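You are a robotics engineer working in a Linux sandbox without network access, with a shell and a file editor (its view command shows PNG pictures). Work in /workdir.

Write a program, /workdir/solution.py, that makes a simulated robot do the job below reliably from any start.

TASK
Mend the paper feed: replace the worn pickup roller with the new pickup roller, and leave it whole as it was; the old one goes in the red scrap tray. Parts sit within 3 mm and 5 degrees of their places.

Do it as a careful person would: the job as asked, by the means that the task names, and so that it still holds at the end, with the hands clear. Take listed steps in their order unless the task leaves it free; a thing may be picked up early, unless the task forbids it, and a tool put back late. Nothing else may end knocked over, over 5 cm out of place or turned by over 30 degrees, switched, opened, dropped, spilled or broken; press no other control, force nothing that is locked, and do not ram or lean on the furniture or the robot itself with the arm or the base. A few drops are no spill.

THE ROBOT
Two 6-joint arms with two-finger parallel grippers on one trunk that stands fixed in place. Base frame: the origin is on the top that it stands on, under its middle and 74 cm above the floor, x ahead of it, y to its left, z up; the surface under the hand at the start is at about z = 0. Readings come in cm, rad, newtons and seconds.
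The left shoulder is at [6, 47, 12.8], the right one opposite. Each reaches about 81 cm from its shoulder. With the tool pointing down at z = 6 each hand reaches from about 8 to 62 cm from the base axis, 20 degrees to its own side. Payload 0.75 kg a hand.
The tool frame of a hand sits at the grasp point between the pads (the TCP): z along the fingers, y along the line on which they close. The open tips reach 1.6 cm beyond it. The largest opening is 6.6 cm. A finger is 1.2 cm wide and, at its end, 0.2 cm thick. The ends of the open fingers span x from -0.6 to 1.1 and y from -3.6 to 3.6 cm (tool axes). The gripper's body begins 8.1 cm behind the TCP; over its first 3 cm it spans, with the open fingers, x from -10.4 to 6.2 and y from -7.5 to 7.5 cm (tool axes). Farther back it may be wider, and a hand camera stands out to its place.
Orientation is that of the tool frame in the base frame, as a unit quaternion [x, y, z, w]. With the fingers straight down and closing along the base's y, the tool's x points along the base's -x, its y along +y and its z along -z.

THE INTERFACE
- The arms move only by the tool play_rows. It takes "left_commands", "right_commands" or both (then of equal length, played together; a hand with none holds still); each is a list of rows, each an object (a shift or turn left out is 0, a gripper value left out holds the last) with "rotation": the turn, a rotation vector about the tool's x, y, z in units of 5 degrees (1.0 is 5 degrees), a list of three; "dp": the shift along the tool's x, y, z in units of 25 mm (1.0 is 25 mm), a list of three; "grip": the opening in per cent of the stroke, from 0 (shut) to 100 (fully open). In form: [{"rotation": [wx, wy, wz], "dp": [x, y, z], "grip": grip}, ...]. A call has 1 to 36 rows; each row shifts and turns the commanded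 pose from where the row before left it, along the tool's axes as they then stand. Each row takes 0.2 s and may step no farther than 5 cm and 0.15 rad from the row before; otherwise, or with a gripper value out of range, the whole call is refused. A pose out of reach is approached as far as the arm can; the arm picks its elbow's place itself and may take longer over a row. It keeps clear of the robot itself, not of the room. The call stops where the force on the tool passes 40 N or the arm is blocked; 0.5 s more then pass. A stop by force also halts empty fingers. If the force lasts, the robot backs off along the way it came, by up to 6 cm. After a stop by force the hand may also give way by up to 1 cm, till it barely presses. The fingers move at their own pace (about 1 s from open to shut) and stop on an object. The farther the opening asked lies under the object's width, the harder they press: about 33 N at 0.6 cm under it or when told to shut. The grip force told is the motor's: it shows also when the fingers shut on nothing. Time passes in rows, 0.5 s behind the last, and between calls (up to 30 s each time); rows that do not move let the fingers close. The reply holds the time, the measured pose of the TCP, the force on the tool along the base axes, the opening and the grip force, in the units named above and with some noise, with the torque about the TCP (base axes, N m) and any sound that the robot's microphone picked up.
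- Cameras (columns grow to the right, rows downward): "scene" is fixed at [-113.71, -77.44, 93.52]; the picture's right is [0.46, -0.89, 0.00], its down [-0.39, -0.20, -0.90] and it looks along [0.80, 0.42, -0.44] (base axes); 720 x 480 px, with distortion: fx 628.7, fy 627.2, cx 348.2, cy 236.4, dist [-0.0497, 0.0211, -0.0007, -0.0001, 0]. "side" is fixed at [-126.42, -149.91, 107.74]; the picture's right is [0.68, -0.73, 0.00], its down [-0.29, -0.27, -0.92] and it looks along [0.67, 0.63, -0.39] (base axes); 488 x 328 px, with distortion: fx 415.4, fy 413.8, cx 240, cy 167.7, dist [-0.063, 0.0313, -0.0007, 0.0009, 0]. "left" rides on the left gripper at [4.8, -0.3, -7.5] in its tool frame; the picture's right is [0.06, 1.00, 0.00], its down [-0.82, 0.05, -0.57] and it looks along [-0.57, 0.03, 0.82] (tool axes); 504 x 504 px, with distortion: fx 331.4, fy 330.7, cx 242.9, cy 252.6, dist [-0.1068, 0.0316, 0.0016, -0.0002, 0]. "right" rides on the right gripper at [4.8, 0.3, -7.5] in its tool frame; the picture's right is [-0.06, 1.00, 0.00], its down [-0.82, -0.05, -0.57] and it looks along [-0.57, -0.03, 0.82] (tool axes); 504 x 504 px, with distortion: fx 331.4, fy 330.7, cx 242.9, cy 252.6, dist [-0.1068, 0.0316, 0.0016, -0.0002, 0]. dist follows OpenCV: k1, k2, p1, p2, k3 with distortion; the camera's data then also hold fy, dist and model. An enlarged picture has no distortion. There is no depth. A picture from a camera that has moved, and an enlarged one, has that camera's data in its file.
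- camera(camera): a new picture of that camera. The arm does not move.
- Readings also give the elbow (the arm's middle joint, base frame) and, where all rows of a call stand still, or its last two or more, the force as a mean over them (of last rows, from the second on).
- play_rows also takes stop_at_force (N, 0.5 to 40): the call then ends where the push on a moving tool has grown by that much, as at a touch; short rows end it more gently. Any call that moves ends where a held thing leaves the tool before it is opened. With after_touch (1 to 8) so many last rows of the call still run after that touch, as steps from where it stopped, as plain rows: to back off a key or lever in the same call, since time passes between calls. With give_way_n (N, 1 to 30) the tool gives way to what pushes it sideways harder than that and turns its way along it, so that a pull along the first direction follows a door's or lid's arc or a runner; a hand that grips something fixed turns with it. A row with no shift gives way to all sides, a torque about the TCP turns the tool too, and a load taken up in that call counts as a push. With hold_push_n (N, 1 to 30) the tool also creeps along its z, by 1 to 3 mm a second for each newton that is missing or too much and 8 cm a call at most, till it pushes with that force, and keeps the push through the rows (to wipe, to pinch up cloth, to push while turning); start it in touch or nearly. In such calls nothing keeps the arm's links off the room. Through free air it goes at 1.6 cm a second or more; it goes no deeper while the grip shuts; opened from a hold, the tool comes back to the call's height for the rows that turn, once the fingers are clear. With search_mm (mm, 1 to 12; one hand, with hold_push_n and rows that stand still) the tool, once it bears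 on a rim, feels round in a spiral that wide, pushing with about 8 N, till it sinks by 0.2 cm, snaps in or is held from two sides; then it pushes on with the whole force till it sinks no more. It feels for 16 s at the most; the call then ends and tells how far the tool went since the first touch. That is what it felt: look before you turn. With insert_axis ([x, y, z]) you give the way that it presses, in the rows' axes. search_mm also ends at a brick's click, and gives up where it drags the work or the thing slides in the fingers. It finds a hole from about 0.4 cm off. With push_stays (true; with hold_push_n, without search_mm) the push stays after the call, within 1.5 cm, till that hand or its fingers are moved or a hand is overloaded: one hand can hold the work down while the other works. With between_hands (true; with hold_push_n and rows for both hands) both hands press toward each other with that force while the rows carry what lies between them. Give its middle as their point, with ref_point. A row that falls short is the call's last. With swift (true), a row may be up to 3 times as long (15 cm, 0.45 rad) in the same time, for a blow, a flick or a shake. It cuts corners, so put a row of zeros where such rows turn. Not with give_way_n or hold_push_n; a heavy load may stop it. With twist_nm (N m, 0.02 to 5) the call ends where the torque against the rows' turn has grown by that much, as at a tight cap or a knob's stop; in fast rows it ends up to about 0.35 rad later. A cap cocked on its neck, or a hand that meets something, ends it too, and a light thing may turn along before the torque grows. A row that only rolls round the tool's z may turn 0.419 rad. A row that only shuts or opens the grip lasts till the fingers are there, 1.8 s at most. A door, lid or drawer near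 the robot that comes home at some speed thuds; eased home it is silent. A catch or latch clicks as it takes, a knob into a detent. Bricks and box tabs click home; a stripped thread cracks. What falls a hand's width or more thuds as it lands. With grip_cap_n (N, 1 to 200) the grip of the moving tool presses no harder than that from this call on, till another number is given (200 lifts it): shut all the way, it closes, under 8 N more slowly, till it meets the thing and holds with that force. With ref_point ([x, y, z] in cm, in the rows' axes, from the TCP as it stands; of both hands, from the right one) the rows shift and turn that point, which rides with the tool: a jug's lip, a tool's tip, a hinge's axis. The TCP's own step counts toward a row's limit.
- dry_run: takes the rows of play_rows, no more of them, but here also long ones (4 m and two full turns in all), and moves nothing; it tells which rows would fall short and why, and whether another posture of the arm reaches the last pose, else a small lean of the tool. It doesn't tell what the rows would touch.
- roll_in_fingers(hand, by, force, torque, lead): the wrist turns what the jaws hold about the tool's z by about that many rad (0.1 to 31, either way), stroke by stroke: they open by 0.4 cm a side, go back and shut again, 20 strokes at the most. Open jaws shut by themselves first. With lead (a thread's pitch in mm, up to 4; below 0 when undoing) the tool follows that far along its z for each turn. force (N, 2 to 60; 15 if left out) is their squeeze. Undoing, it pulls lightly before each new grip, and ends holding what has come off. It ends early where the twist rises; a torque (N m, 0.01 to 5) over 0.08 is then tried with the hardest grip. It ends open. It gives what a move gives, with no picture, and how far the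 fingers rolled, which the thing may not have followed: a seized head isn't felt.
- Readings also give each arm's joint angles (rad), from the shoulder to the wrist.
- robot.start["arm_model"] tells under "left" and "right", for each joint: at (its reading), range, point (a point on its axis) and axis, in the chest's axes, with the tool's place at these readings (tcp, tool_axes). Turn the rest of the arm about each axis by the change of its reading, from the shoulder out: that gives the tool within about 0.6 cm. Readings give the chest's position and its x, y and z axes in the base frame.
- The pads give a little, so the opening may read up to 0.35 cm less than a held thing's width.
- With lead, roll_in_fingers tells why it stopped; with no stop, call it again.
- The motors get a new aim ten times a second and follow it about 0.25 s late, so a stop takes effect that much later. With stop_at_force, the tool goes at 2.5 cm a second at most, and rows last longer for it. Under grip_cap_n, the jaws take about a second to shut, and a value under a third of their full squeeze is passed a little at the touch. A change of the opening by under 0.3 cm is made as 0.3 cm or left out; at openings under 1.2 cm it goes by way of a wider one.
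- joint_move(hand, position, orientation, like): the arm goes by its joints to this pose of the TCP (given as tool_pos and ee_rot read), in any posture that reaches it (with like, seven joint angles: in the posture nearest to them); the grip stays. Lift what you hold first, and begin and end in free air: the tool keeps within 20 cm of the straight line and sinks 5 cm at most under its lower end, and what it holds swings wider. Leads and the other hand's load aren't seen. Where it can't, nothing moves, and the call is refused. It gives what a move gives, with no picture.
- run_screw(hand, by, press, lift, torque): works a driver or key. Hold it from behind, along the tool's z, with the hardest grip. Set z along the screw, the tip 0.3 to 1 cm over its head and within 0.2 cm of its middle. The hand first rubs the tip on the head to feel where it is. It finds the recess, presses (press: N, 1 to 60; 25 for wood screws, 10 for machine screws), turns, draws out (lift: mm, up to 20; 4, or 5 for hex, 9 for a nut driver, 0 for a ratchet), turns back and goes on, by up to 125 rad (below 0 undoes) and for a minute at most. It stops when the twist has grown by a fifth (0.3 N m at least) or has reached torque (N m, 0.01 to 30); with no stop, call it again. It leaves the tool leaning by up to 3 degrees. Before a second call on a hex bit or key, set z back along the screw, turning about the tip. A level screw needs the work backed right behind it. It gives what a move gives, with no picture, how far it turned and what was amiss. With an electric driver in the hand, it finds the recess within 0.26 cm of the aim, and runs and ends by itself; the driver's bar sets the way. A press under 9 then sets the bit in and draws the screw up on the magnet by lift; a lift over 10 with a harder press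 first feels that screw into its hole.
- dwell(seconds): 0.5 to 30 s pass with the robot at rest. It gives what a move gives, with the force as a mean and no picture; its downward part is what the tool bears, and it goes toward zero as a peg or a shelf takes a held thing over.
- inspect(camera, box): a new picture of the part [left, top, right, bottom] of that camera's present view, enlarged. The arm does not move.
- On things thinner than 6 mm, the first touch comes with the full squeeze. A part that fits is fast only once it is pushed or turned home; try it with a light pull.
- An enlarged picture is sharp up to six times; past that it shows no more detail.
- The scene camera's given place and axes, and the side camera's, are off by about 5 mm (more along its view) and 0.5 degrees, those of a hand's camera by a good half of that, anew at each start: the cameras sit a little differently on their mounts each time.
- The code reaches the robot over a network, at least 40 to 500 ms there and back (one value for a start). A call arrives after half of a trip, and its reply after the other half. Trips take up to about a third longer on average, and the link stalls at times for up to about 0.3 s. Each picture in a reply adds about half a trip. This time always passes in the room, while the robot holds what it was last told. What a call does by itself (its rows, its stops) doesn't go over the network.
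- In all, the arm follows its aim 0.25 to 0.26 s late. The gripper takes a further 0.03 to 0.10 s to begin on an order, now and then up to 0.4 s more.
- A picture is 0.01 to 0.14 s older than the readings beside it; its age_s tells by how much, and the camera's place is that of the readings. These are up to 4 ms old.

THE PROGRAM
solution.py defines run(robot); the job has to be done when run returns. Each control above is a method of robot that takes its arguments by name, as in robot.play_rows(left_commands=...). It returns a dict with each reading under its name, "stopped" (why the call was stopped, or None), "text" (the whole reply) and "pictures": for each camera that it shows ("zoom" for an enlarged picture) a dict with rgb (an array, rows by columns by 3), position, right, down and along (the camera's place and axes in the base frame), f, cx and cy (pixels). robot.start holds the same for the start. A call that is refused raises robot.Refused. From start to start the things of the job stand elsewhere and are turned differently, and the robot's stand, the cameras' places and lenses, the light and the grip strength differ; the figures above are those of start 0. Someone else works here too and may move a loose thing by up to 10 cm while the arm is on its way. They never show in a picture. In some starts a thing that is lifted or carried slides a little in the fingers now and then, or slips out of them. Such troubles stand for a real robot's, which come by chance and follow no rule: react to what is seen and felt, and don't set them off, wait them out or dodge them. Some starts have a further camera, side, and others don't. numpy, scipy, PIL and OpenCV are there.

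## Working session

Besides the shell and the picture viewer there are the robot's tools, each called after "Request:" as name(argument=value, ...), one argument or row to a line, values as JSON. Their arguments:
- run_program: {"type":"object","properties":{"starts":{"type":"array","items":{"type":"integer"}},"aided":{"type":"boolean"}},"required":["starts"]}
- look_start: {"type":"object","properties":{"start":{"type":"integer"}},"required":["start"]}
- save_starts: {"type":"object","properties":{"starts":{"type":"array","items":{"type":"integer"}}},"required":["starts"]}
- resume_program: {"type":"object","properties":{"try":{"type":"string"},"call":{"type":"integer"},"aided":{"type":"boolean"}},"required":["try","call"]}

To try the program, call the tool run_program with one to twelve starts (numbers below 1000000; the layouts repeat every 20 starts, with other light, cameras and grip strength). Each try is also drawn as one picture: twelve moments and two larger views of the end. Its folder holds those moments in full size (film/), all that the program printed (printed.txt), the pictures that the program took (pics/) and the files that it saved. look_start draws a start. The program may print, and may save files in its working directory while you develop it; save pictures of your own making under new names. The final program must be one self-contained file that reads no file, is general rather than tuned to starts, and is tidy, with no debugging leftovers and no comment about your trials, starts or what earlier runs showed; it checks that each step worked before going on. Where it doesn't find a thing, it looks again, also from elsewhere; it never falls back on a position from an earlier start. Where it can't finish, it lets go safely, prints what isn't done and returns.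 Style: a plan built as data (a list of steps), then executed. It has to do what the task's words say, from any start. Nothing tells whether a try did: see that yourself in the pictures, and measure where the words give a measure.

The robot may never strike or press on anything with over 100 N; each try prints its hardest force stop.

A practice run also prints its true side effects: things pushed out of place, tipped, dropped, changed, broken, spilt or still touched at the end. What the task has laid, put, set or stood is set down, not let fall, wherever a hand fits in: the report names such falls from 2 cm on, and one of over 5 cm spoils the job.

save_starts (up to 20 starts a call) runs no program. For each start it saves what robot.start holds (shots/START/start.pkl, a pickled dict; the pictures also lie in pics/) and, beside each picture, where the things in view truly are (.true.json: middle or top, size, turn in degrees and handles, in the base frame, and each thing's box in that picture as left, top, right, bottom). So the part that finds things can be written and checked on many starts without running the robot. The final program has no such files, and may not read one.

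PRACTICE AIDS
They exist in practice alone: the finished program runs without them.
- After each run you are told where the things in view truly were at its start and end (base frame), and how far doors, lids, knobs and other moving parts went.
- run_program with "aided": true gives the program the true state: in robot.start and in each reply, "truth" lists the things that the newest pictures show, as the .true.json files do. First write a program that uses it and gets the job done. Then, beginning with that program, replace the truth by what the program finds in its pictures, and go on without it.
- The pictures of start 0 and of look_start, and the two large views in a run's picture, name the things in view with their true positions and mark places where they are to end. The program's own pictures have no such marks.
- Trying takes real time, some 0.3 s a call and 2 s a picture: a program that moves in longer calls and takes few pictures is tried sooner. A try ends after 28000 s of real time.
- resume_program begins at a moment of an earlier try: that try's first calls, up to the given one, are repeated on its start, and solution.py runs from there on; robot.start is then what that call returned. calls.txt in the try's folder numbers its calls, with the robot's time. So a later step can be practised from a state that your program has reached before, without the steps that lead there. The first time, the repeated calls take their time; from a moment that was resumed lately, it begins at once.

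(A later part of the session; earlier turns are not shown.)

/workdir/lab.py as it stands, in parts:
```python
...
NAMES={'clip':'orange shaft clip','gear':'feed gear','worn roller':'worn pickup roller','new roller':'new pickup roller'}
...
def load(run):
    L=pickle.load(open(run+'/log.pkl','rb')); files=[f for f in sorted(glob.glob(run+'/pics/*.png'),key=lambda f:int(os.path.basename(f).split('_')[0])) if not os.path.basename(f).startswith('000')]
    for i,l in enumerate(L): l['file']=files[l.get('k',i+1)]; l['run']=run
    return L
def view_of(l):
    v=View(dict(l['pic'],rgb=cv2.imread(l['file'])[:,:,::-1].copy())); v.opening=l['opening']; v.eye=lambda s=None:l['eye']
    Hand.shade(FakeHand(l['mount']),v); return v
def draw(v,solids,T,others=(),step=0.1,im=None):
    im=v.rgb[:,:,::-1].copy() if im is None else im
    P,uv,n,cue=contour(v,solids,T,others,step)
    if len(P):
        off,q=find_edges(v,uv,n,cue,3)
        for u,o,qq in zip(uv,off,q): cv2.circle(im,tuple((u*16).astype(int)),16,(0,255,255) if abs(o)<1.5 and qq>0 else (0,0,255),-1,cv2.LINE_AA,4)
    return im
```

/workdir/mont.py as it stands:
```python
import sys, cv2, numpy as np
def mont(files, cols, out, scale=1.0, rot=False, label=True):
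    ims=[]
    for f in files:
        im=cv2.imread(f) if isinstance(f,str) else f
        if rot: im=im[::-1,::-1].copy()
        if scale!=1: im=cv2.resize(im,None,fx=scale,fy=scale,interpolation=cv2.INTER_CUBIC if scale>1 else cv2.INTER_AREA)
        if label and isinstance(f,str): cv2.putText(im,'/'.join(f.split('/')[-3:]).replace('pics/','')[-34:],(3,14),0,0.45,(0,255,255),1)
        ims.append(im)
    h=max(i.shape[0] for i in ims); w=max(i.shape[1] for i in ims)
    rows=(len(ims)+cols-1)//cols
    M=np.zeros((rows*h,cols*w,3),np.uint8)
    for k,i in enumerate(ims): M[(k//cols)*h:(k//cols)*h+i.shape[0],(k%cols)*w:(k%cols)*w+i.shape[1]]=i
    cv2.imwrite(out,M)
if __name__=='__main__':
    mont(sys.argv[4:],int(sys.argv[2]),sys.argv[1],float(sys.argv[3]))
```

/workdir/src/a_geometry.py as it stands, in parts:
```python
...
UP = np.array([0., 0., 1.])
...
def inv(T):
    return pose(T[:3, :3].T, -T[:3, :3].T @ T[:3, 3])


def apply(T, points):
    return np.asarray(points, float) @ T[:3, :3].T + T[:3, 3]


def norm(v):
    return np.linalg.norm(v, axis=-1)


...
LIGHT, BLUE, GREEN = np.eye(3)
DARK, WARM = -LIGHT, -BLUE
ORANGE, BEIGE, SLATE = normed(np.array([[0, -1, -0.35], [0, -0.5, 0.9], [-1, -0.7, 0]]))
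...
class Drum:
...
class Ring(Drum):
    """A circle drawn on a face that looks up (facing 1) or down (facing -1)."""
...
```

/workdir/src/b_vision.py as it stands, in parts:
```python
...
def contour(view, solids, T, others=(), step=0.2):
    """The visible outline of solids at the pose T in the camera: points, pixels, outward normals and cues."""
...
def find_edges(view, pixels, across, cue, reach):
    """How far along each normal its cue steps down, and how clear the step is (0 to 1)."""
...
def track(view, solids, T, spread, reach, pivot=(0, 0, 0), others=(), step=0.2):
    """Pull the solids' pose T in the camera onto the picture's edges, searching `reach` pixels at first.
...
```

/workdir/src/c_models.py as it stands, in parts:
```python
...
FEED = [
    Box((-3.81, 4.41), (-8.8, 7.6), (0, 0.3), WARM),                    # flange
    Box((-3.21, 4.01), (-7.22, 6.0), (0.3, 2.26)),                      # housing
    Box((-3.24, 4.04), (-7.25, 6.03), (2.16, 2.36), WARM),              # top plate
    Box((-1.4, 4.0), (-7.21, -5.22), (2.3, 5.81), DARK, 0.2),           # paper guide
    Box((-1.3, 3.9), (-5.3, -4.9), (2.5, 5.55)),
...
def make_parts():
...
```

```bash
cd /workdir; grep -i "click\|sound\|hear\|thud" runs/011_start*/texts.txt | sed 's/time:.*| *\([^|]*\(click\|ound\|hear\|thud\)[^|]*\).*/\1/' | cut -c1-300; grep '^#337 ' runs/011_start3/texts.txt; grep -h "again\|RECOVER" runs/011_start*/printed.txt; for s in 3 4 5 7; do echo == $s; sed -n '/fit the new roller/,$p' runs/011_start$s/printed.txt | sed -n '/put_on_shaft/,/let_go/p' | grep "part\|put_on" | awk '/put_on/{print;next}{split($0,a,"part \\[");split(a[2],b,"\\]");n=split(b[1],c," "); if(c[3]<8.95&&c[3]>8.25)printf "   (%s %s %s)",c[1],c[2],c[3]}' ; echo; done
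```

```text
runs/011_start3/texts.txt:#16 heard: pop
runs/011_start3/texts.txt:#337 heard: snap
runs/011_start4/texts.txt:#17 heard: pop
runs/011_start4/texts.txt:#309 heard: snap
runs/011_start5/texts.txt:#16 heard: pop
runs/011_start5/texts.txt:#291 heard: snap
runs/011_start7/texts.txt:#16 heard: pop
runs/011_start7/texts.txt:#297 heard: snap
#337 time: 317.1 | left_tool_pos: [24.32, 35.33, 26.06] | left_ee_rot: [0.025, 0.999, 0.002, -0.019] | left_force: [0.6, 0.1, 1.0] | left_ft_torque: [0.03, 0.0, 0.0] | left_grip_width: 4.21 | left_grip_force: 0.1 | left_joint angles: [0.553, -0.44, 0.0, 1.892, 0.016, 1.724, 0.504] | left_elbow: [-0.3, 50.9, 42.49] | right_tool_pos: [24.67, -5.28, 10.8] | right_ee_rot: [-0.693, 0.72, 0.004, -0.031] | right_force: [-1.4, -3.0, 16.7] | right_ft_torque: [-0.37, 0.02, -0.02] | right_grip_width: 0.0 | right_grip_force: 15.6 | right_joint angles: [1.136, 0.419, 0.0, 1.389, 0.031, 1.389, -0.403] | right_elbow: [13.39, -31.03, 37.8] | right joints allow a turn about the tool's z of: [3.316, -2.618] | chest position: [-0.01, -0.0, 12.8] | chest axes: [[1.0, 0.0, 0.0001], [0.0, 1.0, 0.0], [-0.0001, 0.0, 1.0]] | heard: snap
== 3
 -- put_on_shaft right
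   (-0.05 0.07 8.89)   (-0.05 0.06 8.68)   (-0.05 0.06 8.68)   (-0.06 0.07 8.69)   (-0.05 0.07 8.69)   (-0.04 0.08 8.68)   (-0.02 0.15 8.69)   (0. 0.24 8.64)   (0.01 -0.01 8.88)   (0.01 0.02 8.81)   (0.02 0.04 8.63)   (0.03 -0.08 8.29) -- put_on_shaft right
   (0.11 -0.03 8.57)   (0.06 -0.07 8.46)   (0.05 -0.03 8.36)   (0.05 -0.01 8.28) -- put_on_shaft right
   (0.01 0.04 8.87)   (-0.04 0.01 8.44)   (-0.04 0.02 8.33)
== 4
 -- put_on_shaft right
   (0.08 0.14 8.7)   (0.08 0.16 8.7)   (0.09 0.15 8.71)   (0.11 0.17 8.71)   (0.12 0.18 8.7)   (0.13 -0.09 8.8)   (0.13 -0.05 8.74)   (0.11 -0.04 8.74)   (0.12 -0.04 8.74)   (-0.07 -0.06 8.39)   (-0.04 -0. 8.34) -- put_on_shaft right
   (-0.04 -0.08 8.85)   (0.02 0.02 8.72)   (0. 0.03 8.43) -- put_on_shaft right
   (-0.12 0.04 8.68)   (-0.11 0.06 8.66)   (0.03 0.07 8.4)   (0.03 0.06 8.38)
== 5
 -- put_on_shaft right
   (0.01 0.07 8.85)   (-0.02 -0.04 8.41)   (0.01 -0.03 8.33) -- put_on_shaft right
   (-0.01 -0.02 8.94)   (-0.04 -0.1 8.59)   (-0.06 -0.11 8.55)   (-0.01 -0.04 8.34) -- put_on_shaft right
   (0.02 0.02 8.85)   (0.03 0.03 8.52)   (0.01 0.01 8.3)
== 7
 -- put_on_shaft right
   (-0.08 0. 8.77)   (-0.07 0.03 8.75)   (-0.04 0.01 8.58)   (-0.03 -0. 8.54)   (0.01 -0.03 8.52) -- put_on_shaft right
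   (-0.04 0.01 8.8)   (0.02 0.04 8.78)   (0.03 -0.02 8.77)   (0.03 0.02 8.7)   (0.03 0.01 8.69)   (0.02 0. 8.68)   (-0.03 -0.09 8.57)   (-0.02 -0.06 8.53)   (-0.01 -0.06 8.31) -- put_on_shaft right
   (0.05 -0.01 8.79)   (-0. -0.05 8.65)   (-0.04 -0.02 8.48)   (-0.02 -0.02 8.46)
```

```bash
cd /workdir && cat > t13.py <<'EOF'
from lab import *
from scipy.optimize import minimize
who=sys.argv[1]; who={'new':'new roller','worn':'worn roller'}.get(who,who)
items=[]
for run in sorted(glob.glob('runs/011_*'))+['runs/010_start1','runs/010_start0']:
    L=load(run); off=None
    for l in L:
        if off is None and 'feed gear' in l['truth']: ft=np.array(l['truth']['feed gear']['centre'][:2]); off=1
        for w,T,sh in l['fits']:
            if w==who and 'zoom' in l['file'] and sh>0.5 and NAMES[who] in l['truth']:
                t=l['truth'][NAMES[who]]; c=np.array(t['centre'])+np.r_[l['feed'][:2,3]-ft,0]
                items.append(dict(v=view_of(l),T=T,c=c,l=l,near=norm(c[:2]-l['feed'][:2,3])<1))
items=[it for it in items if it['near']]+[it for it in items if not it['near']][::3]
items=items[:22]
print(len(items))
H=make_parts()[who].height
M={'gear':(lambda p:[Ring(p[0],1.6,DARK),Drum(0.75,(0.5,1.6)),Ring(p[1],p[2],LIGHT),Ring(p[3],p[4],DARK)],[0.416,0.79,1.6,1.73,0.82]),
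   'clip':(lambda p:[Drum(p[0],(p[1],0.8),ORANGE),Drum(p[2],(0.4,1.4),ORANGE,p[3])],[0.8,0,0.79,0.15]),
   'new roller':(lambda p:[Ring(p[0],3.4,DARK),Drum(p[1],(3.1,3.4),BLUE,p[2]),Drum(p[3],(p[4],p[5]),SLATE,0.1)],[0.416,1.04,0.06,1.46,0.17,3.25]),
   'worn roller':(lambda p:[Ring(p[0],3.4,DARK),Drum(p[1],(3.1,3.4),BLUE,p[2]),Drum(p[3],(p[4],p[5]),BEIGE,0.1)],[0.416,1.04,0.06,1.48,0.17,3.25])}
make,p0=M[who]
def cost(p,show=False):
    S=make(p); c=[]; E=[]; sh=[]
    for it in items:
        v=it['v']; oth=[(inv(v.eye())@it['l']['feed'],FEED)]
        f=track(v,S,it['T'],[.3,.3,.3,.01,.01,.001],4,H/2*UP,oth,0.12)
        P,uv,n,cue=contour(v,S,f.pose,oth,0.12); o,q=find_edges(v,uv,n,cue,4)
        c.append(np.mean(np.where(q>0,np.log1p(o**2),2.5))); sh.append(f.share)
        if it['near']: E.append(apply(v.eye()@f.pose,H/2*UP)-it['c'])
    E=np.array(E)
    if show: print(np.round(p,3),'cost',np.mean(c).round(3),'share',np.mean(sh).round(2),np.min(sh).round(2),'err',E.mean(0),E.std(0))
    return np.mean(c)+20*E[:,2].mean()**2
cost(p0,True)
r=minimize(cost,p0,method='Nelder-Mead',options=dict(maxfev=130,initial_simplex=np.vstack([p0,np.array(p0)+0.025*np.eye(len(p0))])))
cost(r.x,True)
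mont([draw(it['v'],make(r.x),track(it['v'],make(r.x),it['T'],[.3,.3,.3,.01,.01,.001],4,H/2*UP,(),0.12).pose) for it in items[::4]][:6],3,f'v/{who[:3]}.png',0.8)
EOF
(python3 t13.py gear; python3 t13.py clip) > /tmp/o1 2>&1 & (python3 t13.py new; python3 t13.py worn) > /tmp/o2 2>&1; wait; cat /tmp/o1 /tmp/o2
```

```text
22
[0.416 0.79  1.6   1.73  0.82 ] cost 0.56 share 0.8 0.74 err [-0.025  0.002  0.052] [0.027 0.046 0.026]
[0.424 0.805 1.618 1.742 0.792] cost 0.41 share 0.85 0.72 err [-0.024  0.024 -0.002] [0.027 0.034 0.025]
22
[0.8  0.   0.79 0.15] cost 0.257 share 0.97 0.84 err [-0.013  0.013  0.039] [0.026 0.028 0.037]
[0.802 0.05  0.8   0.126] cost 0.178 share 0.99 0.84 err [-0.014  0.014 -0.004] [0.026 0.024 0.033]
21
[0.416 1.04  0.06  1.46  0.17  3.25 ] cost 0.755 share 0.7 0.51 err [-0.029 -0.035  0.173] [0.027 0.066 0.114]
[ 0.425  1.047 -0.017  1.485  0.234  3.246] cost 0.566 share 0.82 0.61 err [-0.023  0.001  0.001] [0.029 0.031 0.069]
17
[0.416 1.04  0.06  1.48  0.17  3.25 ] cost 0.444 share 0.88 0.8 err [-0.019 -0.026  0.029] [0.025 0.042 0.027]
[0.423 1.037 0.049 1.496 0.205 3.231] cost 0.347 share 0.9 0.82 err [-0.016 -0.014  0.002] [0.025 0.04  0.028]
```

View /workdir/v/new.png

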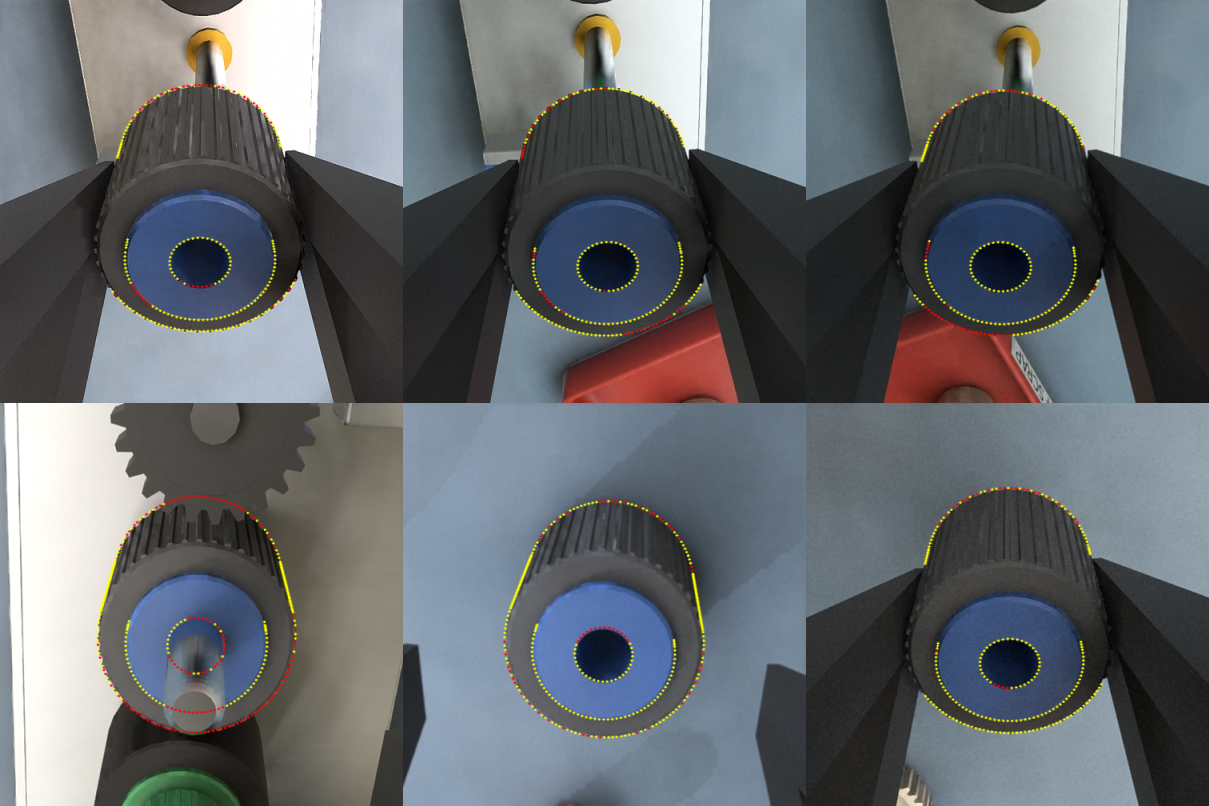

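```bash
cd /workdir && ls && wc -l src/*.py && cat build.sh sub.py lab.py && cat src/a_geometry.py
```

```text
ba.py
build.sh
core.py
ex1.py
ex2.py
ex3.py
ex4.py
ex5.py
fit0.pkl
fit1.pkl
fit2.pkl
fit3.pkl
lab.py
lib0.py
model0.py
mont.py
pics
runs
shots
solution.py
src
start0
sub.py
t1.py
t10.py
t11.py
t12.py
t13.py
t2.py
t3.py
t4.py
t5.py
t6.py
t7.py
t8.py
t9.py
v
vis.py
  193 src/a_geometry.py
  131 src/b_vision.py
   87 src/c_models.py
  275 src/d_arm.py
  326 src/f_job.py
   55 src/y_aided.py
   63 src/z_dev.py
 1130 total
#!/bin/bash
cd /workdir/src
case $1 in
aided) cat a_geometry.py b_vision.py c_models.py d_arm.py f_job.py y_aided.py z_dev.py > ../solution.py;;
dev) cat a_geometry.py b_vision.py c_models.py d_arm.py e_find.py f_job.py g_run.py z_dev.py > ../solution.py;;
final) cat a_geometry.py b_vision.py c_models.py d_arm.py e_find.py f_job.py g_run.py > ../solution.py;;
esac
cd ..; python3 -c "import solution"
def sub(f,a,b):
    f='/workdir/src/'+f; s=open(f).read(); assert s.count(a)==1,(f,a,s.count(a)); open(f,'w').write(s.replace(a,b,1))
import pickle,glob,os,sys
for f in ('a_geometry','b_vision','c_models','d_arm','e_find'):
    if os.path.exists(f'/workdir/src/{f}.py'): exec(compile(open(f'/workdir/src/{f}.py').read(),f,'exec'))
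from mont import mont
np.set_printoptions(suppress=True,linewidth=220,precision=3)
NAMES={'clip':'orange shaft clip','gear':'feed gear','worn roller':'worn pickup roller','new roller':'new pickup roller'}
class FakeHand:
    def __init__(s,M): s.M=M
    def mount(s): return s.M
def load(run):
    L=pickle.load(open(run+'/log.pkl','rb')); files=[f for f in sorted(glob.glob(run+'/pics/*.png'),key=lambda f:int(os.path.basename(f).split('_')[0])) if not os.path.basename(f).startswith('000')]
    for i,l in enumerate(L): l['file']=files[l.get('k',i+1)]; l['run']=run
    return L
def view_of(l):
    v=View(dict(l['pic'],rgb=cv2.imread(l['file'])[:,:,::-1].copy())); v.opening=l['opening']; v.eye=lambda s=None:l['eye']
    Hand.shade(FakeHand(l['mount']),v); return v
def draw(v,solids,T,others=(),step=0.1,im=None):
    im=v.rgb[:,:,::-1].copy() if im is None else im
    P,uv,n,cue=contour(v,solids,T,others,step)
    if len(P):
        off,q=find_edges(v,uv,n,cue,3)
        for u,o,qq in zip(uv,off,q): cv2.circle(im,tuple((u*16).astype(int)),16,(0,255,255) if abs(o)<1.5 and qq>0 else (0,0,255),-1,cv2.LINE_AA,4)
    return im
"""Mend the paper feed: swap the worn pickup roller for the new one and rebuild the shaft.

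Lengths are in cm, angles in rad unless named as degrees, forces in N. Poses are 4 x 4 matrices.
"""
from dataclasses import dataclass, field

import cv2
import numpy as np
from scipy.spatial.transform import Rotation

# ---------------------------------------------------------------- geometry

UP = np.array([0., 0., 1.])


def pose(rotation=None, position=(0, 0, 0)):
    T = np.eye(4)
    T[:3, 3] = position
    if rotation is not None:
        T[:3, :3] = rotation
    return T


def inv(T):
    return pose(T[:3, :3].T, -T[:3, :3].T @ T[:3, 3])


def apply(T, points):
    return np.asarray(points, float) @ T[:3, :3].T + T[:3, 3]


def norm(v):
    return np.linalg.norm(v, axis=-1)


def normed(v):
    return v / np.maximum(np.linalg.norm(v, axis=-1, keepdims=True), 1e-9)


def turn(vector):
    return Rotation.from_rotvec(vector).as_matrix()


def rotvec(T):
    return Rotation.from_matrix(T[:3, :3]).as_rotvec()


def nudge(d):
    return pose(turn(d[3:]), d[:3])


def twist(T):
    return np.r_[T[:3, 3], rotvec(T)]


def nearest_rotation(columns):
    u, _, vt = np.linalg.svd(np.array(columns, float).T)
    return u @ vt


def align(a, b):
    """The smallest rotation that takes the direction a to the direction b."""
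    axis = np.cross(a, b)
    return turn(normed(axis) * np.arctan2(norm(axis), np.dot(a, b)))


def raised(T, height):
    return pose(position=height * UP) @ T


def pointing_down(yaw, lean=0.):
    """Tool axes for fingers down, turned by yaw degrees and leaning back by lean degrees."""
    return turn(np.radians(yaw) * UP) @ turn([0, np.radians(lean), 0]) @ np.diag([-1., 1., -1.])


def heading(T):
    """The yaw of a downward tool, in degrees."""
    return np.degrees(np.arctan2(-T[0, 1], T[1, 1]))


# ---------------------------------------------------------------- solids
# A solid's cue is the mix of picture channels that falls from inside to outside across its outline.
# A solid without a cue only hides things and stands in the way.

LIGHT, BLUE, GREEN = np.eye(3)
DARK, WARM = -LIGHT, -BLUE
ORANGE, BEIGE, SLATE = normed(np.array([[0, -1, -0.35], [0, -0.5, 0.9], [-1, -0.7, 0]]))


class Box:
    def __init__(self, x, y, z, cue=None, fillet=0.):
        self.low, self.high = np.array([x, y, z], float).T
        self.cue, self.fillet = cue, fillet

    def outline(self, eye, step):
        low, high, axes = self.low + self.fillet, self.high - self.fillet, np.eye(3)
        for k in range(3):
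            i, j = (k + 1) % 3, (k + 2) % 3
            n = max(1, int((high[k] - low[k]) / step))
            for si, sj in ((1, 1), (1, -1), (-1, 1), (-1, -1)):
                points = np.zeros((n, 3))
                points[:, k] = low[k] + (np.arange(n) + 0.5) / n * (high[k] - low[k])
                points[:, i], points[:, j] = (high if si > 0 else low)[i], (high if sj > 0 else low)[j]
                if (si * (eye[i] - points[0, i]) > 0) != (sj * (eye[j] - points[0, j]) > 0):
                    yield points, np.tile(axes[k], (n, 1)), np.tile(si * axes[i] + sj * axes[j], (n, 1))

    def span(self, starts, ways, pad):
        a, b = (self.low - pad - starts) / ways, (self.high + pad - starts) / ways
        return np.minimum(a, b).max(1), np.maximum(a, b).min(1)

    def distance(self, points):
        out = np.maximum(self.low - points, points - self.high)
        return norm(np.maximum(out, 0)) + np.minimum(out.max(1), 0)


class Drum:
    def __init__(self, radius, z, cue=None, fillet=0., at=(0, 0)):
        self.radius, self.z, self.cue, self.fillet, self.at = radius, z, cue, fillet, np.array(at, float)

    def circle(self, step):
        n = max(14, int(3 * np.pi * self.radius / step))
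        angles = np.arange(n) * 2 * np.pi / n
        outward = np.c_[np.cos(angles), np.sin(angles), np.zeros(n)]
        return outward, np.cross(UP, outward)

    def outline(self, eye, step):
        radius, low, high = self.radius - self.fillet, self.z[0] + self.fillet, self.z[1] - self.fillet
        outward, along = self.circle(step)
        for z, sign in ((high, 1), (low, -1)):
            points = np.r_[self.at, z] + radius * outward
            on = (np.sum((eye - points) * outward, 1) > 0) != (sign * (eye[2] - z) > 0)
            yield points[on], along[on], outward[on] + sign * UP
        to_eye = eye[:2] - self.at
        if norm(to_eye) > 1.5 * radius:
            n = max(1, int(1.5 * (high - low) / step))
            for sign in (-1, 1):
                angle = np.arctan2(to_eye[1], to_eye[0]) + sign * np.arccos(radius / norm(to_eye))
                side = np.array([np.cos(angle), np.sin(angle), 0])
                points = np.r_[self.at, low] + radius * side + np.outer((np.arange(n) + 0.5) / n, (high - low) * UP)
                yield points, np.tile(UP, (n, 1)), np.tile(side, (n, 1))

    def span(self, starts, ways, pad):
        off = starts[:, :2] - self.at
        a, b = np.sum(ways[:, :2] ** 2, 1), np.sum(off * ways[:, :2], 1)
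        square = b * b - a * (np.sum(off * off, 1) - (self.radius + pad) ** 2)
        root = np.sqrt(np.maximum(square, 0))
        ends = (np.array(self.z)[:, None] - starts[:, 2]) / ways[:, 2]
        return (np.maximum((-b - root) / a, ends.min(0)),
                np.where(square > 0, np.minimum((-b + root) / a, ends.max(0)), -1))

    def distance(self, points):
        out = np.c_[norm(points[:, :2] - self.at) - self.radius,
                    np.maximum(self.z[0] - points[:, 2], points[:, 2] - self.z[1])]
        return norm(np.maximum(out, 0)) + np.minimum(out.max(1), 0)


class Ring(Drum):
    """A circle drawn on a face that looks up (facing 1) or down (facing -1)."""
    span = None

    def __init__(self, radius, z, cue, at=(0, 0), facing=1):
        super().__init__(radius, (z, z), cue, 0., at)
        self.facing = facing

    def outline(self, eye, step):
        if self.facing * (eye[2] - self.z[0]) > 0:
            outward, along = self.circle(step)
            yield np.r_[self.at, self.z[0]] + self.radius * outward, along, outward


class Edge:
    """A straight piece of outline."""
    span, fillet = None, 0.

    def __init__(self, start, end, outward, cue, count):
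        self.start, self.way, self.outward = np.array(start, float), np.subtract(end, start), np.array(outward, float)
        self.cue, self.count = cue, count

    def outline(self, eye, step):
        n = self.count
        yield (self.start + np.outer(np.arange(1, n + 1) / (n + 1), self.way),
               np.tile(normed(self.way), (n, 1)), np.tile(self.outward, (n, 1)))


def hides(solid, points, eye, pad=0.):
    """Which of the points the solid hides from the eye."""
    if solid.span is None:
        return np.zeros(len(points), bool)
    ways = eye - points
    enter, leave = solid.span(points, np.where(np.abs(ways) < 1e-9, 1e-9, ways), pad)
    return (leave > np.maximum(enter + 1e-4, 0.01)) & (enter < 1)
```

```bash
cd /workdir && cat src/b_vision.py src/c_models.py
```

```text
# ---------------------------------------------------------------- pictures

class View:
    """One picture with its lens. `blind` marks the pixels that the fingers cover."""

    def __init__(self, picture):
        self.rgb = np.asarray(picture['rgb'])
        self.size = np.array(self.rgb.shape[1::-1])
        self.told = pose(nearest_rotation([picture[k] for k in ('right', 'down', 'along')]), picture['position'])
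        self.focal = np.array([picture['f'], picture.get('fy') or picture['f']], float)
        self.centre = np.array([picture['cx'], picture['cy']], float)
        self.dist = np.zeros(5) if picture.get('dist') is None else np.array(picture['dist'], float)
        self.blind = np.zeros(self.rgb.shape[:2], bool)
        self._tones = {}

    def pixels(self, points):
        """Where points of the camera's frame fall in the picture."""
        points = np.atleast_2d(points)
        x, y = (points[:, :2] / np.maximum(points[:, 2:], 1e-3)).T
        k1, k2, p1, p2, k3 = self.dist
        r2 = np.minimum(x * x + y * y, 3.0)
        gain = 1 + r2 * (k1 + r2 * (k2 + r2 * k3))
        return np.c_[x * gain + 2 * p1 * x * y + p2 * (r2 + 2 * x * x),
                     y * gain + p1 * (r2 + 2 * y * y) + 2 * p2 * x * y] * self.focal + self.centre

    def rays(self, pixels):
        lens = np.array([[self.focal[0], 0, self.centre[0]], [0, self.focal[1], self.centre[1]], [0, 0, 1]])
        xy = cv2.undistortPoints(np.asarray(pixels, float).reshape(-1, 1, 2), lens, self.dist).reshape(-1, 2)
        return np.c_[xy, np.ones(len(xy))]

    def sees(self, points):
        """Which points of the camera's frame lie in the picture, clear of the fingers."""
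        pixels = self.pixels(points)
        column, row = np.clip(pixels, 0, self.size - 1).astype(int).T
        return (np.atleast_2d(points)[:, 2] > 1) & np.all((pixels > 3) & (pixels < self.size - 4), 1) & ~self.blind[row, column]

    def tone(self, blur):
        """The picture as the channels light, blue and green."""
        if blur not in self._tones:
            red, green, blue = np.moveaxis(cv2.GaussianBlur(self.rgb.astype(np.float32), (0, 0), blur), 2, 0)
            mean = (red + green + blue) / 3
            self._tones[blur] = np.dstack([mean / 128, 1.5 * (blue - red) / (mean + 40),
                                           (2 * green - red - blue) / (mean + 40)])
        return self._tones[blur]


def contour(view, solids, T, others=(), step=0.2):
    """The visible outline of solids at the pose T in the camera: points, pixels, outward normals and cues."""
    eye, pieces = inv(T)[:3, 3], []
    for k, solid in enumerate(solids):
        for points, along, outward in solid.outline(eye, step) if solid.cue is not None else ():
            normal = normed(np.cross(along, points - eye))
            normal *= np.where(np.sum(normal * outward, 1) < 0, -1, 1)[:, None]
            pieces.append((points + solid.fillet * normal, along, normal,
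                           np.tile(solid.cue, (len(points), 1)), np.full(len(points), k)))
    points, along, normal, cue, owner = (np.concatenate(column) for column in zip(*pieces))
    keep = view.sees(apply(T, points))
    beside = points + 0.03 * normal
    for k, solid in enumerate(solids):
        pad = 0. if isinstance(solid, Box) and not solid.fillet else 0.06
        keep &= (owner == k) | ~hides(solid, beside + 0.02 * UP, eye, pad)
        if solid.cue is not None:
            keep &= (owner == k) | (cue @ solid.cue < 0.99) | ~hides(solid, beside, 2 * points - eye, 0.06)
    for place, group in others:
        local = apply(inv(place) @ T, points)
        for solid in group:
            keep &= ~hides(solid, local, inv(place)[:3, 3], 0.12)
    points, along, normal, cue = points[keep], along[keep], normal[keep], cue[keep]
    pixels = view.pixels(apply(T, points))
    across = normed(view.pixels(apply(T, points + 0.01 * along)) - pixels)[:, ::-1] * [1, -1]
    across *= np.where(np.sum(across * (view.pixels(apply(T, points + 0.01 * normal)) - pixels), 1) < 0, -1, 1)[:, None]
    return points, pixels, across, cue


def find_edges(view, pixels, across, cue, reach):
    """How far along each normal its cue steps down, and how clear the step is (0 to 1)."""
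    blur = 1.0 if reach < 7 else 2.0
    count = int(np.ceil(2 * reach / blur)) + 3
    offsets = np.arange(-count, count + 1) * blur / 2
    profile = 0
    for aside in (-1.5 * blur, 0, 1.5 * blur):
        at = (pixels + aside * across[:, ::-1] * [-1, 1])[:, None] + across[:, None] * offsets[None, :, None]
        at = at.astype(np.float32)
        tones = cv2.remap(view.tone(blur), at[..., 0], at[..., 1], cv2.INTER_LINEAR, borderMode=cv2.BORDER_REPLICATE)
        profile = profile + np.einsum('ijk,ik->ij', tones, cue) / 3
    fall, offsets = profile[:, :-4] - profile[:, 4:], offsets[3:-3]
    before, here, after = fall[:, :-2], fall[:, 1:-1], fall[:, 2:]
    peak = (here >= before) & (here > after) & (here > 0.035)
    score = np.where(peak, np.sqrt(np.clip(here, 0, 0.4)) * np.exp(-0.7 * (offsets / reach) ** 2), 0)
    best = np.arange(len(score)), score.argmax(1)
    a, b, c = before[best], here[best], after[best]
    fine = np.clip(0.5 * (a - c) / np.minimum(a - 2 * b + c, -1e-9), -1, 1) * blur / 2
    return offsets[best[1]] + fine, np.where(score.max(1) > 0, np.clip(b / 0.15, 0, 1), 0)


@dataclass
class Fit:
    pose: np.ndarray
    share: float
    information: np.ndarray


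def track(view, solids, T, spread, reach, pivot=(0, 0, 0), others=(), step=0.2):
    """Pull the solids' pose T in the camera onto the picture's edges, searching `reach` pixels at first.

    `spread` tells how far T may be off along and about the solids' own axes. The fit's share is the
    part of the outline that ends up on an edge.
    """
    centre, first, stiffness = pose(position=pivot), T, np.diag(1 / np.square(spread))
    reaches = [3, 2.5]
    while reaches[0] < reach:
        reaches.insert(0, min(reach, reaches[0] * 1.5))
    for reach in reaches:
        points, pixels, across, cue = contour(view, solids, T, others, step)
        if len(points) < 8:
            return Fit(T, 0., stiffness)
        offset, clear = find_edges(view, pixels, across, cue, reach)
        target = pixels + across * offset[:, None]
        for part in (0.5, 0.35, 0.25, 0.2):
            now = view.pixels(apply(T, points))
            miss = np.sum((target - now) * across, 1)
            moved = [view.pixels(apply(T @ centre @ nudge(1e-4 * e), points - pivot)) for e in np.eye(6)]
            slope = np.sum((np.array(moved) - now) * across, 2).T / 1e-4
            scale = max(0.7, reach * part)
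            weight = clear / (1 + (miss / scale) ** 2) ** 2 / (2 * scale) ** 2
            information = slope.T @ (slope * weight[:, None]) + stiffness
            pull = slope.T @ (weight * miss) - stiffness @ twist(inv(first @ centre) @ T @ centre)
            T = T @ centre @ nudge(np.linalg.solve(information, pull)) @ inv(centre)
    return Fit(T, np.mean((np.abs(miss) < 1.5) & (clear > 0)), information)


# ---------------------------------------------------------------- the shapes of things

# The paper feed without the parts of the pickup shaft; its origin is on the table under that shaft.
FEED = [
    Box((-3.81, 4.41), (-8.8, 7.6), (0, 0.3), WARM),                    # flange
    Box((-3.21, 4.01), (-7.22, 6.0), (0.3, 2.26)),                      # housing
    Box((-3.24, 4.04), (-7.25, 6.03), (2.16, 2.36), WARM),              # top plate
    Box((-1.4, 4.0), (-7.21, -5.22), (2.3, 5.81), DARK, 0.2),           # paper guide
    Box((-1.3, 3.9), (-5.3, -4.9), (2.5, 5.55)),
    Drum(1.5, (2.88, 5.95), DARK, 0.1, at=(0, -3.16)),                  # brake roller and its clip
    Drum(1.07, (5.95, 6.1), GREEN, at=(0, -3.16)),
    Drum(0.83, (6.15, 7.57), GREEN, 0.15, at=(0, -3.16)),
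    Drum(1.32, (6.25, 7.0), at=(0, 3.2)),                               # pinion
    Drum(0.35, (2.4, 6.25), at=(0, 3.2)),
    Ring(0.3, 7.14, LIGHT, at=(0, 3.21)),
    Box((1.97, 3.85), (3.25, 5.17), (2.5, 4.11), BLUE, 0.14),           # solenoid
    Box((1.93, 3.87), (2.8, 3.15), (2.5, 4.1)),
    Box((1.93, 3.87), (5.26, 5.6), (2.5, 4.1)),
    Drum(0.69, (2.6, 2.72), ORANGE),                                    # collar and pickup shaft
    Drum(0.35, (2.7, 8.6)),
]
SHAFT_TOP = 8.6
TRAY = Box((-6.5, 6.5), (-5, 5), (0, 2.4))
TRAY_FLOOR = 0.4


@dataclass
class Part:
    """A round part; its own frame has z along the bore and the origin in the middle of its underside."""
    name: str
    radius: float
    height: float
    seat: float             # the height of its underside on the shaft
    hold: float             # how far above its underside the fingertips take it
    solids: list            # what the cameras follow
    hull: list              # what it fills
    where: str = 'table'    # 'shaft', 'hand', 'table' or 'tray'
    place: np.ndarray = field(default=None, repr=False)


def make_parts():
    def roller(name, radius, tyre, where):
        solids = [Ring(0.416, 3.4, DARK), Drum(1.04, (3.1, 3.4), BLUE, 0.06), Drum(radius, (0.17, 3.25), tyre, 0.14)]
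        return Part(name, radius, 3.4, 2.7, 1.1, solids, [Drum(1.5, (0, 3.4))], where)

    clip = [Drum(0.8, (0, 0.8), ORANGE), Drum(0.79, (0.4, 1.4), ORANGE, 0.15)]
    gear = [Ring(0.416, 1.6, DARK), Drum(0.77, (0.5, 1.6)), Ring(0.79, 1.6, LIGHT), Ring(1.73, 0.82, DARK)]
    parts = [Part('clip', 0.8, 1.4, 7.8, 0.3, clip, [Drum(0.8, (0, 1.4))], 'shaft'),
             Part('gear', 1.95, 1.6, 6.1, 0.1, gear, [Drum(2.0, (0, 0.82)), Drum(0.8, (0.8, 1.6))], 'shaft'),
             roller('worn roller', 1.48, BEIGE, 'shaft'),
             roller('new roller', 1.46, SLATE, 'table')]
    return {part.name: part for part in parts}


TIP = 1.66                  # how far the fingertips reach beyond the TCP
PAD_MIDDLE = 0.28           # the middle of the pads along the tool's x
FULL_OPENING = 6.6
FINGER_EDGE = np.array([(1.463, 1.565, -1.5), (0.83, 0.18, 1.694), (0.83, 0, 1.694),
                        (-0.144, -0.014, 1.662), (-1.511, 0.371, -2)])
FINGER_SHADE = np.vstack([[(2.2, 9, -3), (2.0, 3.5, -2.2)], FINGER_EDGE, [(-2.3, 0.55, -4), (-3.4, 0.7, -7), (-4, 9, -7)]])


def on_finger(points, side, opening):
    return (points + [0, opening / 2, 0]) * [1, side, 1]


def finger_edges(opening):
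    edges = []
    for side in (-1, 1):
        a, b, c, d, e = on_finger(FINGER_EDGE, side, opening)
        edges += [Edge(a, b, (1, 0, 0.5), DARK, 25), Edge(b, c, (1, 0, 1), DARK, 2),
                  Edge(c, d, (0, -side, 0), DARK, 10), Edge(d, e, (0, -side, 0), DARK, 25)]
    return edges


def hand_points(opening):
    """Points all over the fingers, the camera and the gripper's body, in the tool's frame."""
    def grid(xs, ys, zs):
        return np.stack(np.meshgrid(xs, ys, zs), -1).reshape(-1, 3)

    finger = np.vstack([grid(np.linspace(-0.3 - 0.35 * d, 0.9 + 0.2 * d, 3), np.linspace(0, 0.25 + 0.45 * d, 3), [TIP - d])
                        for d in np.arange(0, 9.6, 0.8)])
    return np.vstack([on_finger(finger, -1, opening), on_finger(finger, 1, opening),
                      grid(np.linspace(2.5, 7.5, 5), np.linspace(-2.5, 2.5, 5), [-6, -7.5]),
                      grid(np.linspace(-10.4, 6.2, 12), np.linspace(-7.5, 7.5, 11), [-8.1, -11])])
```

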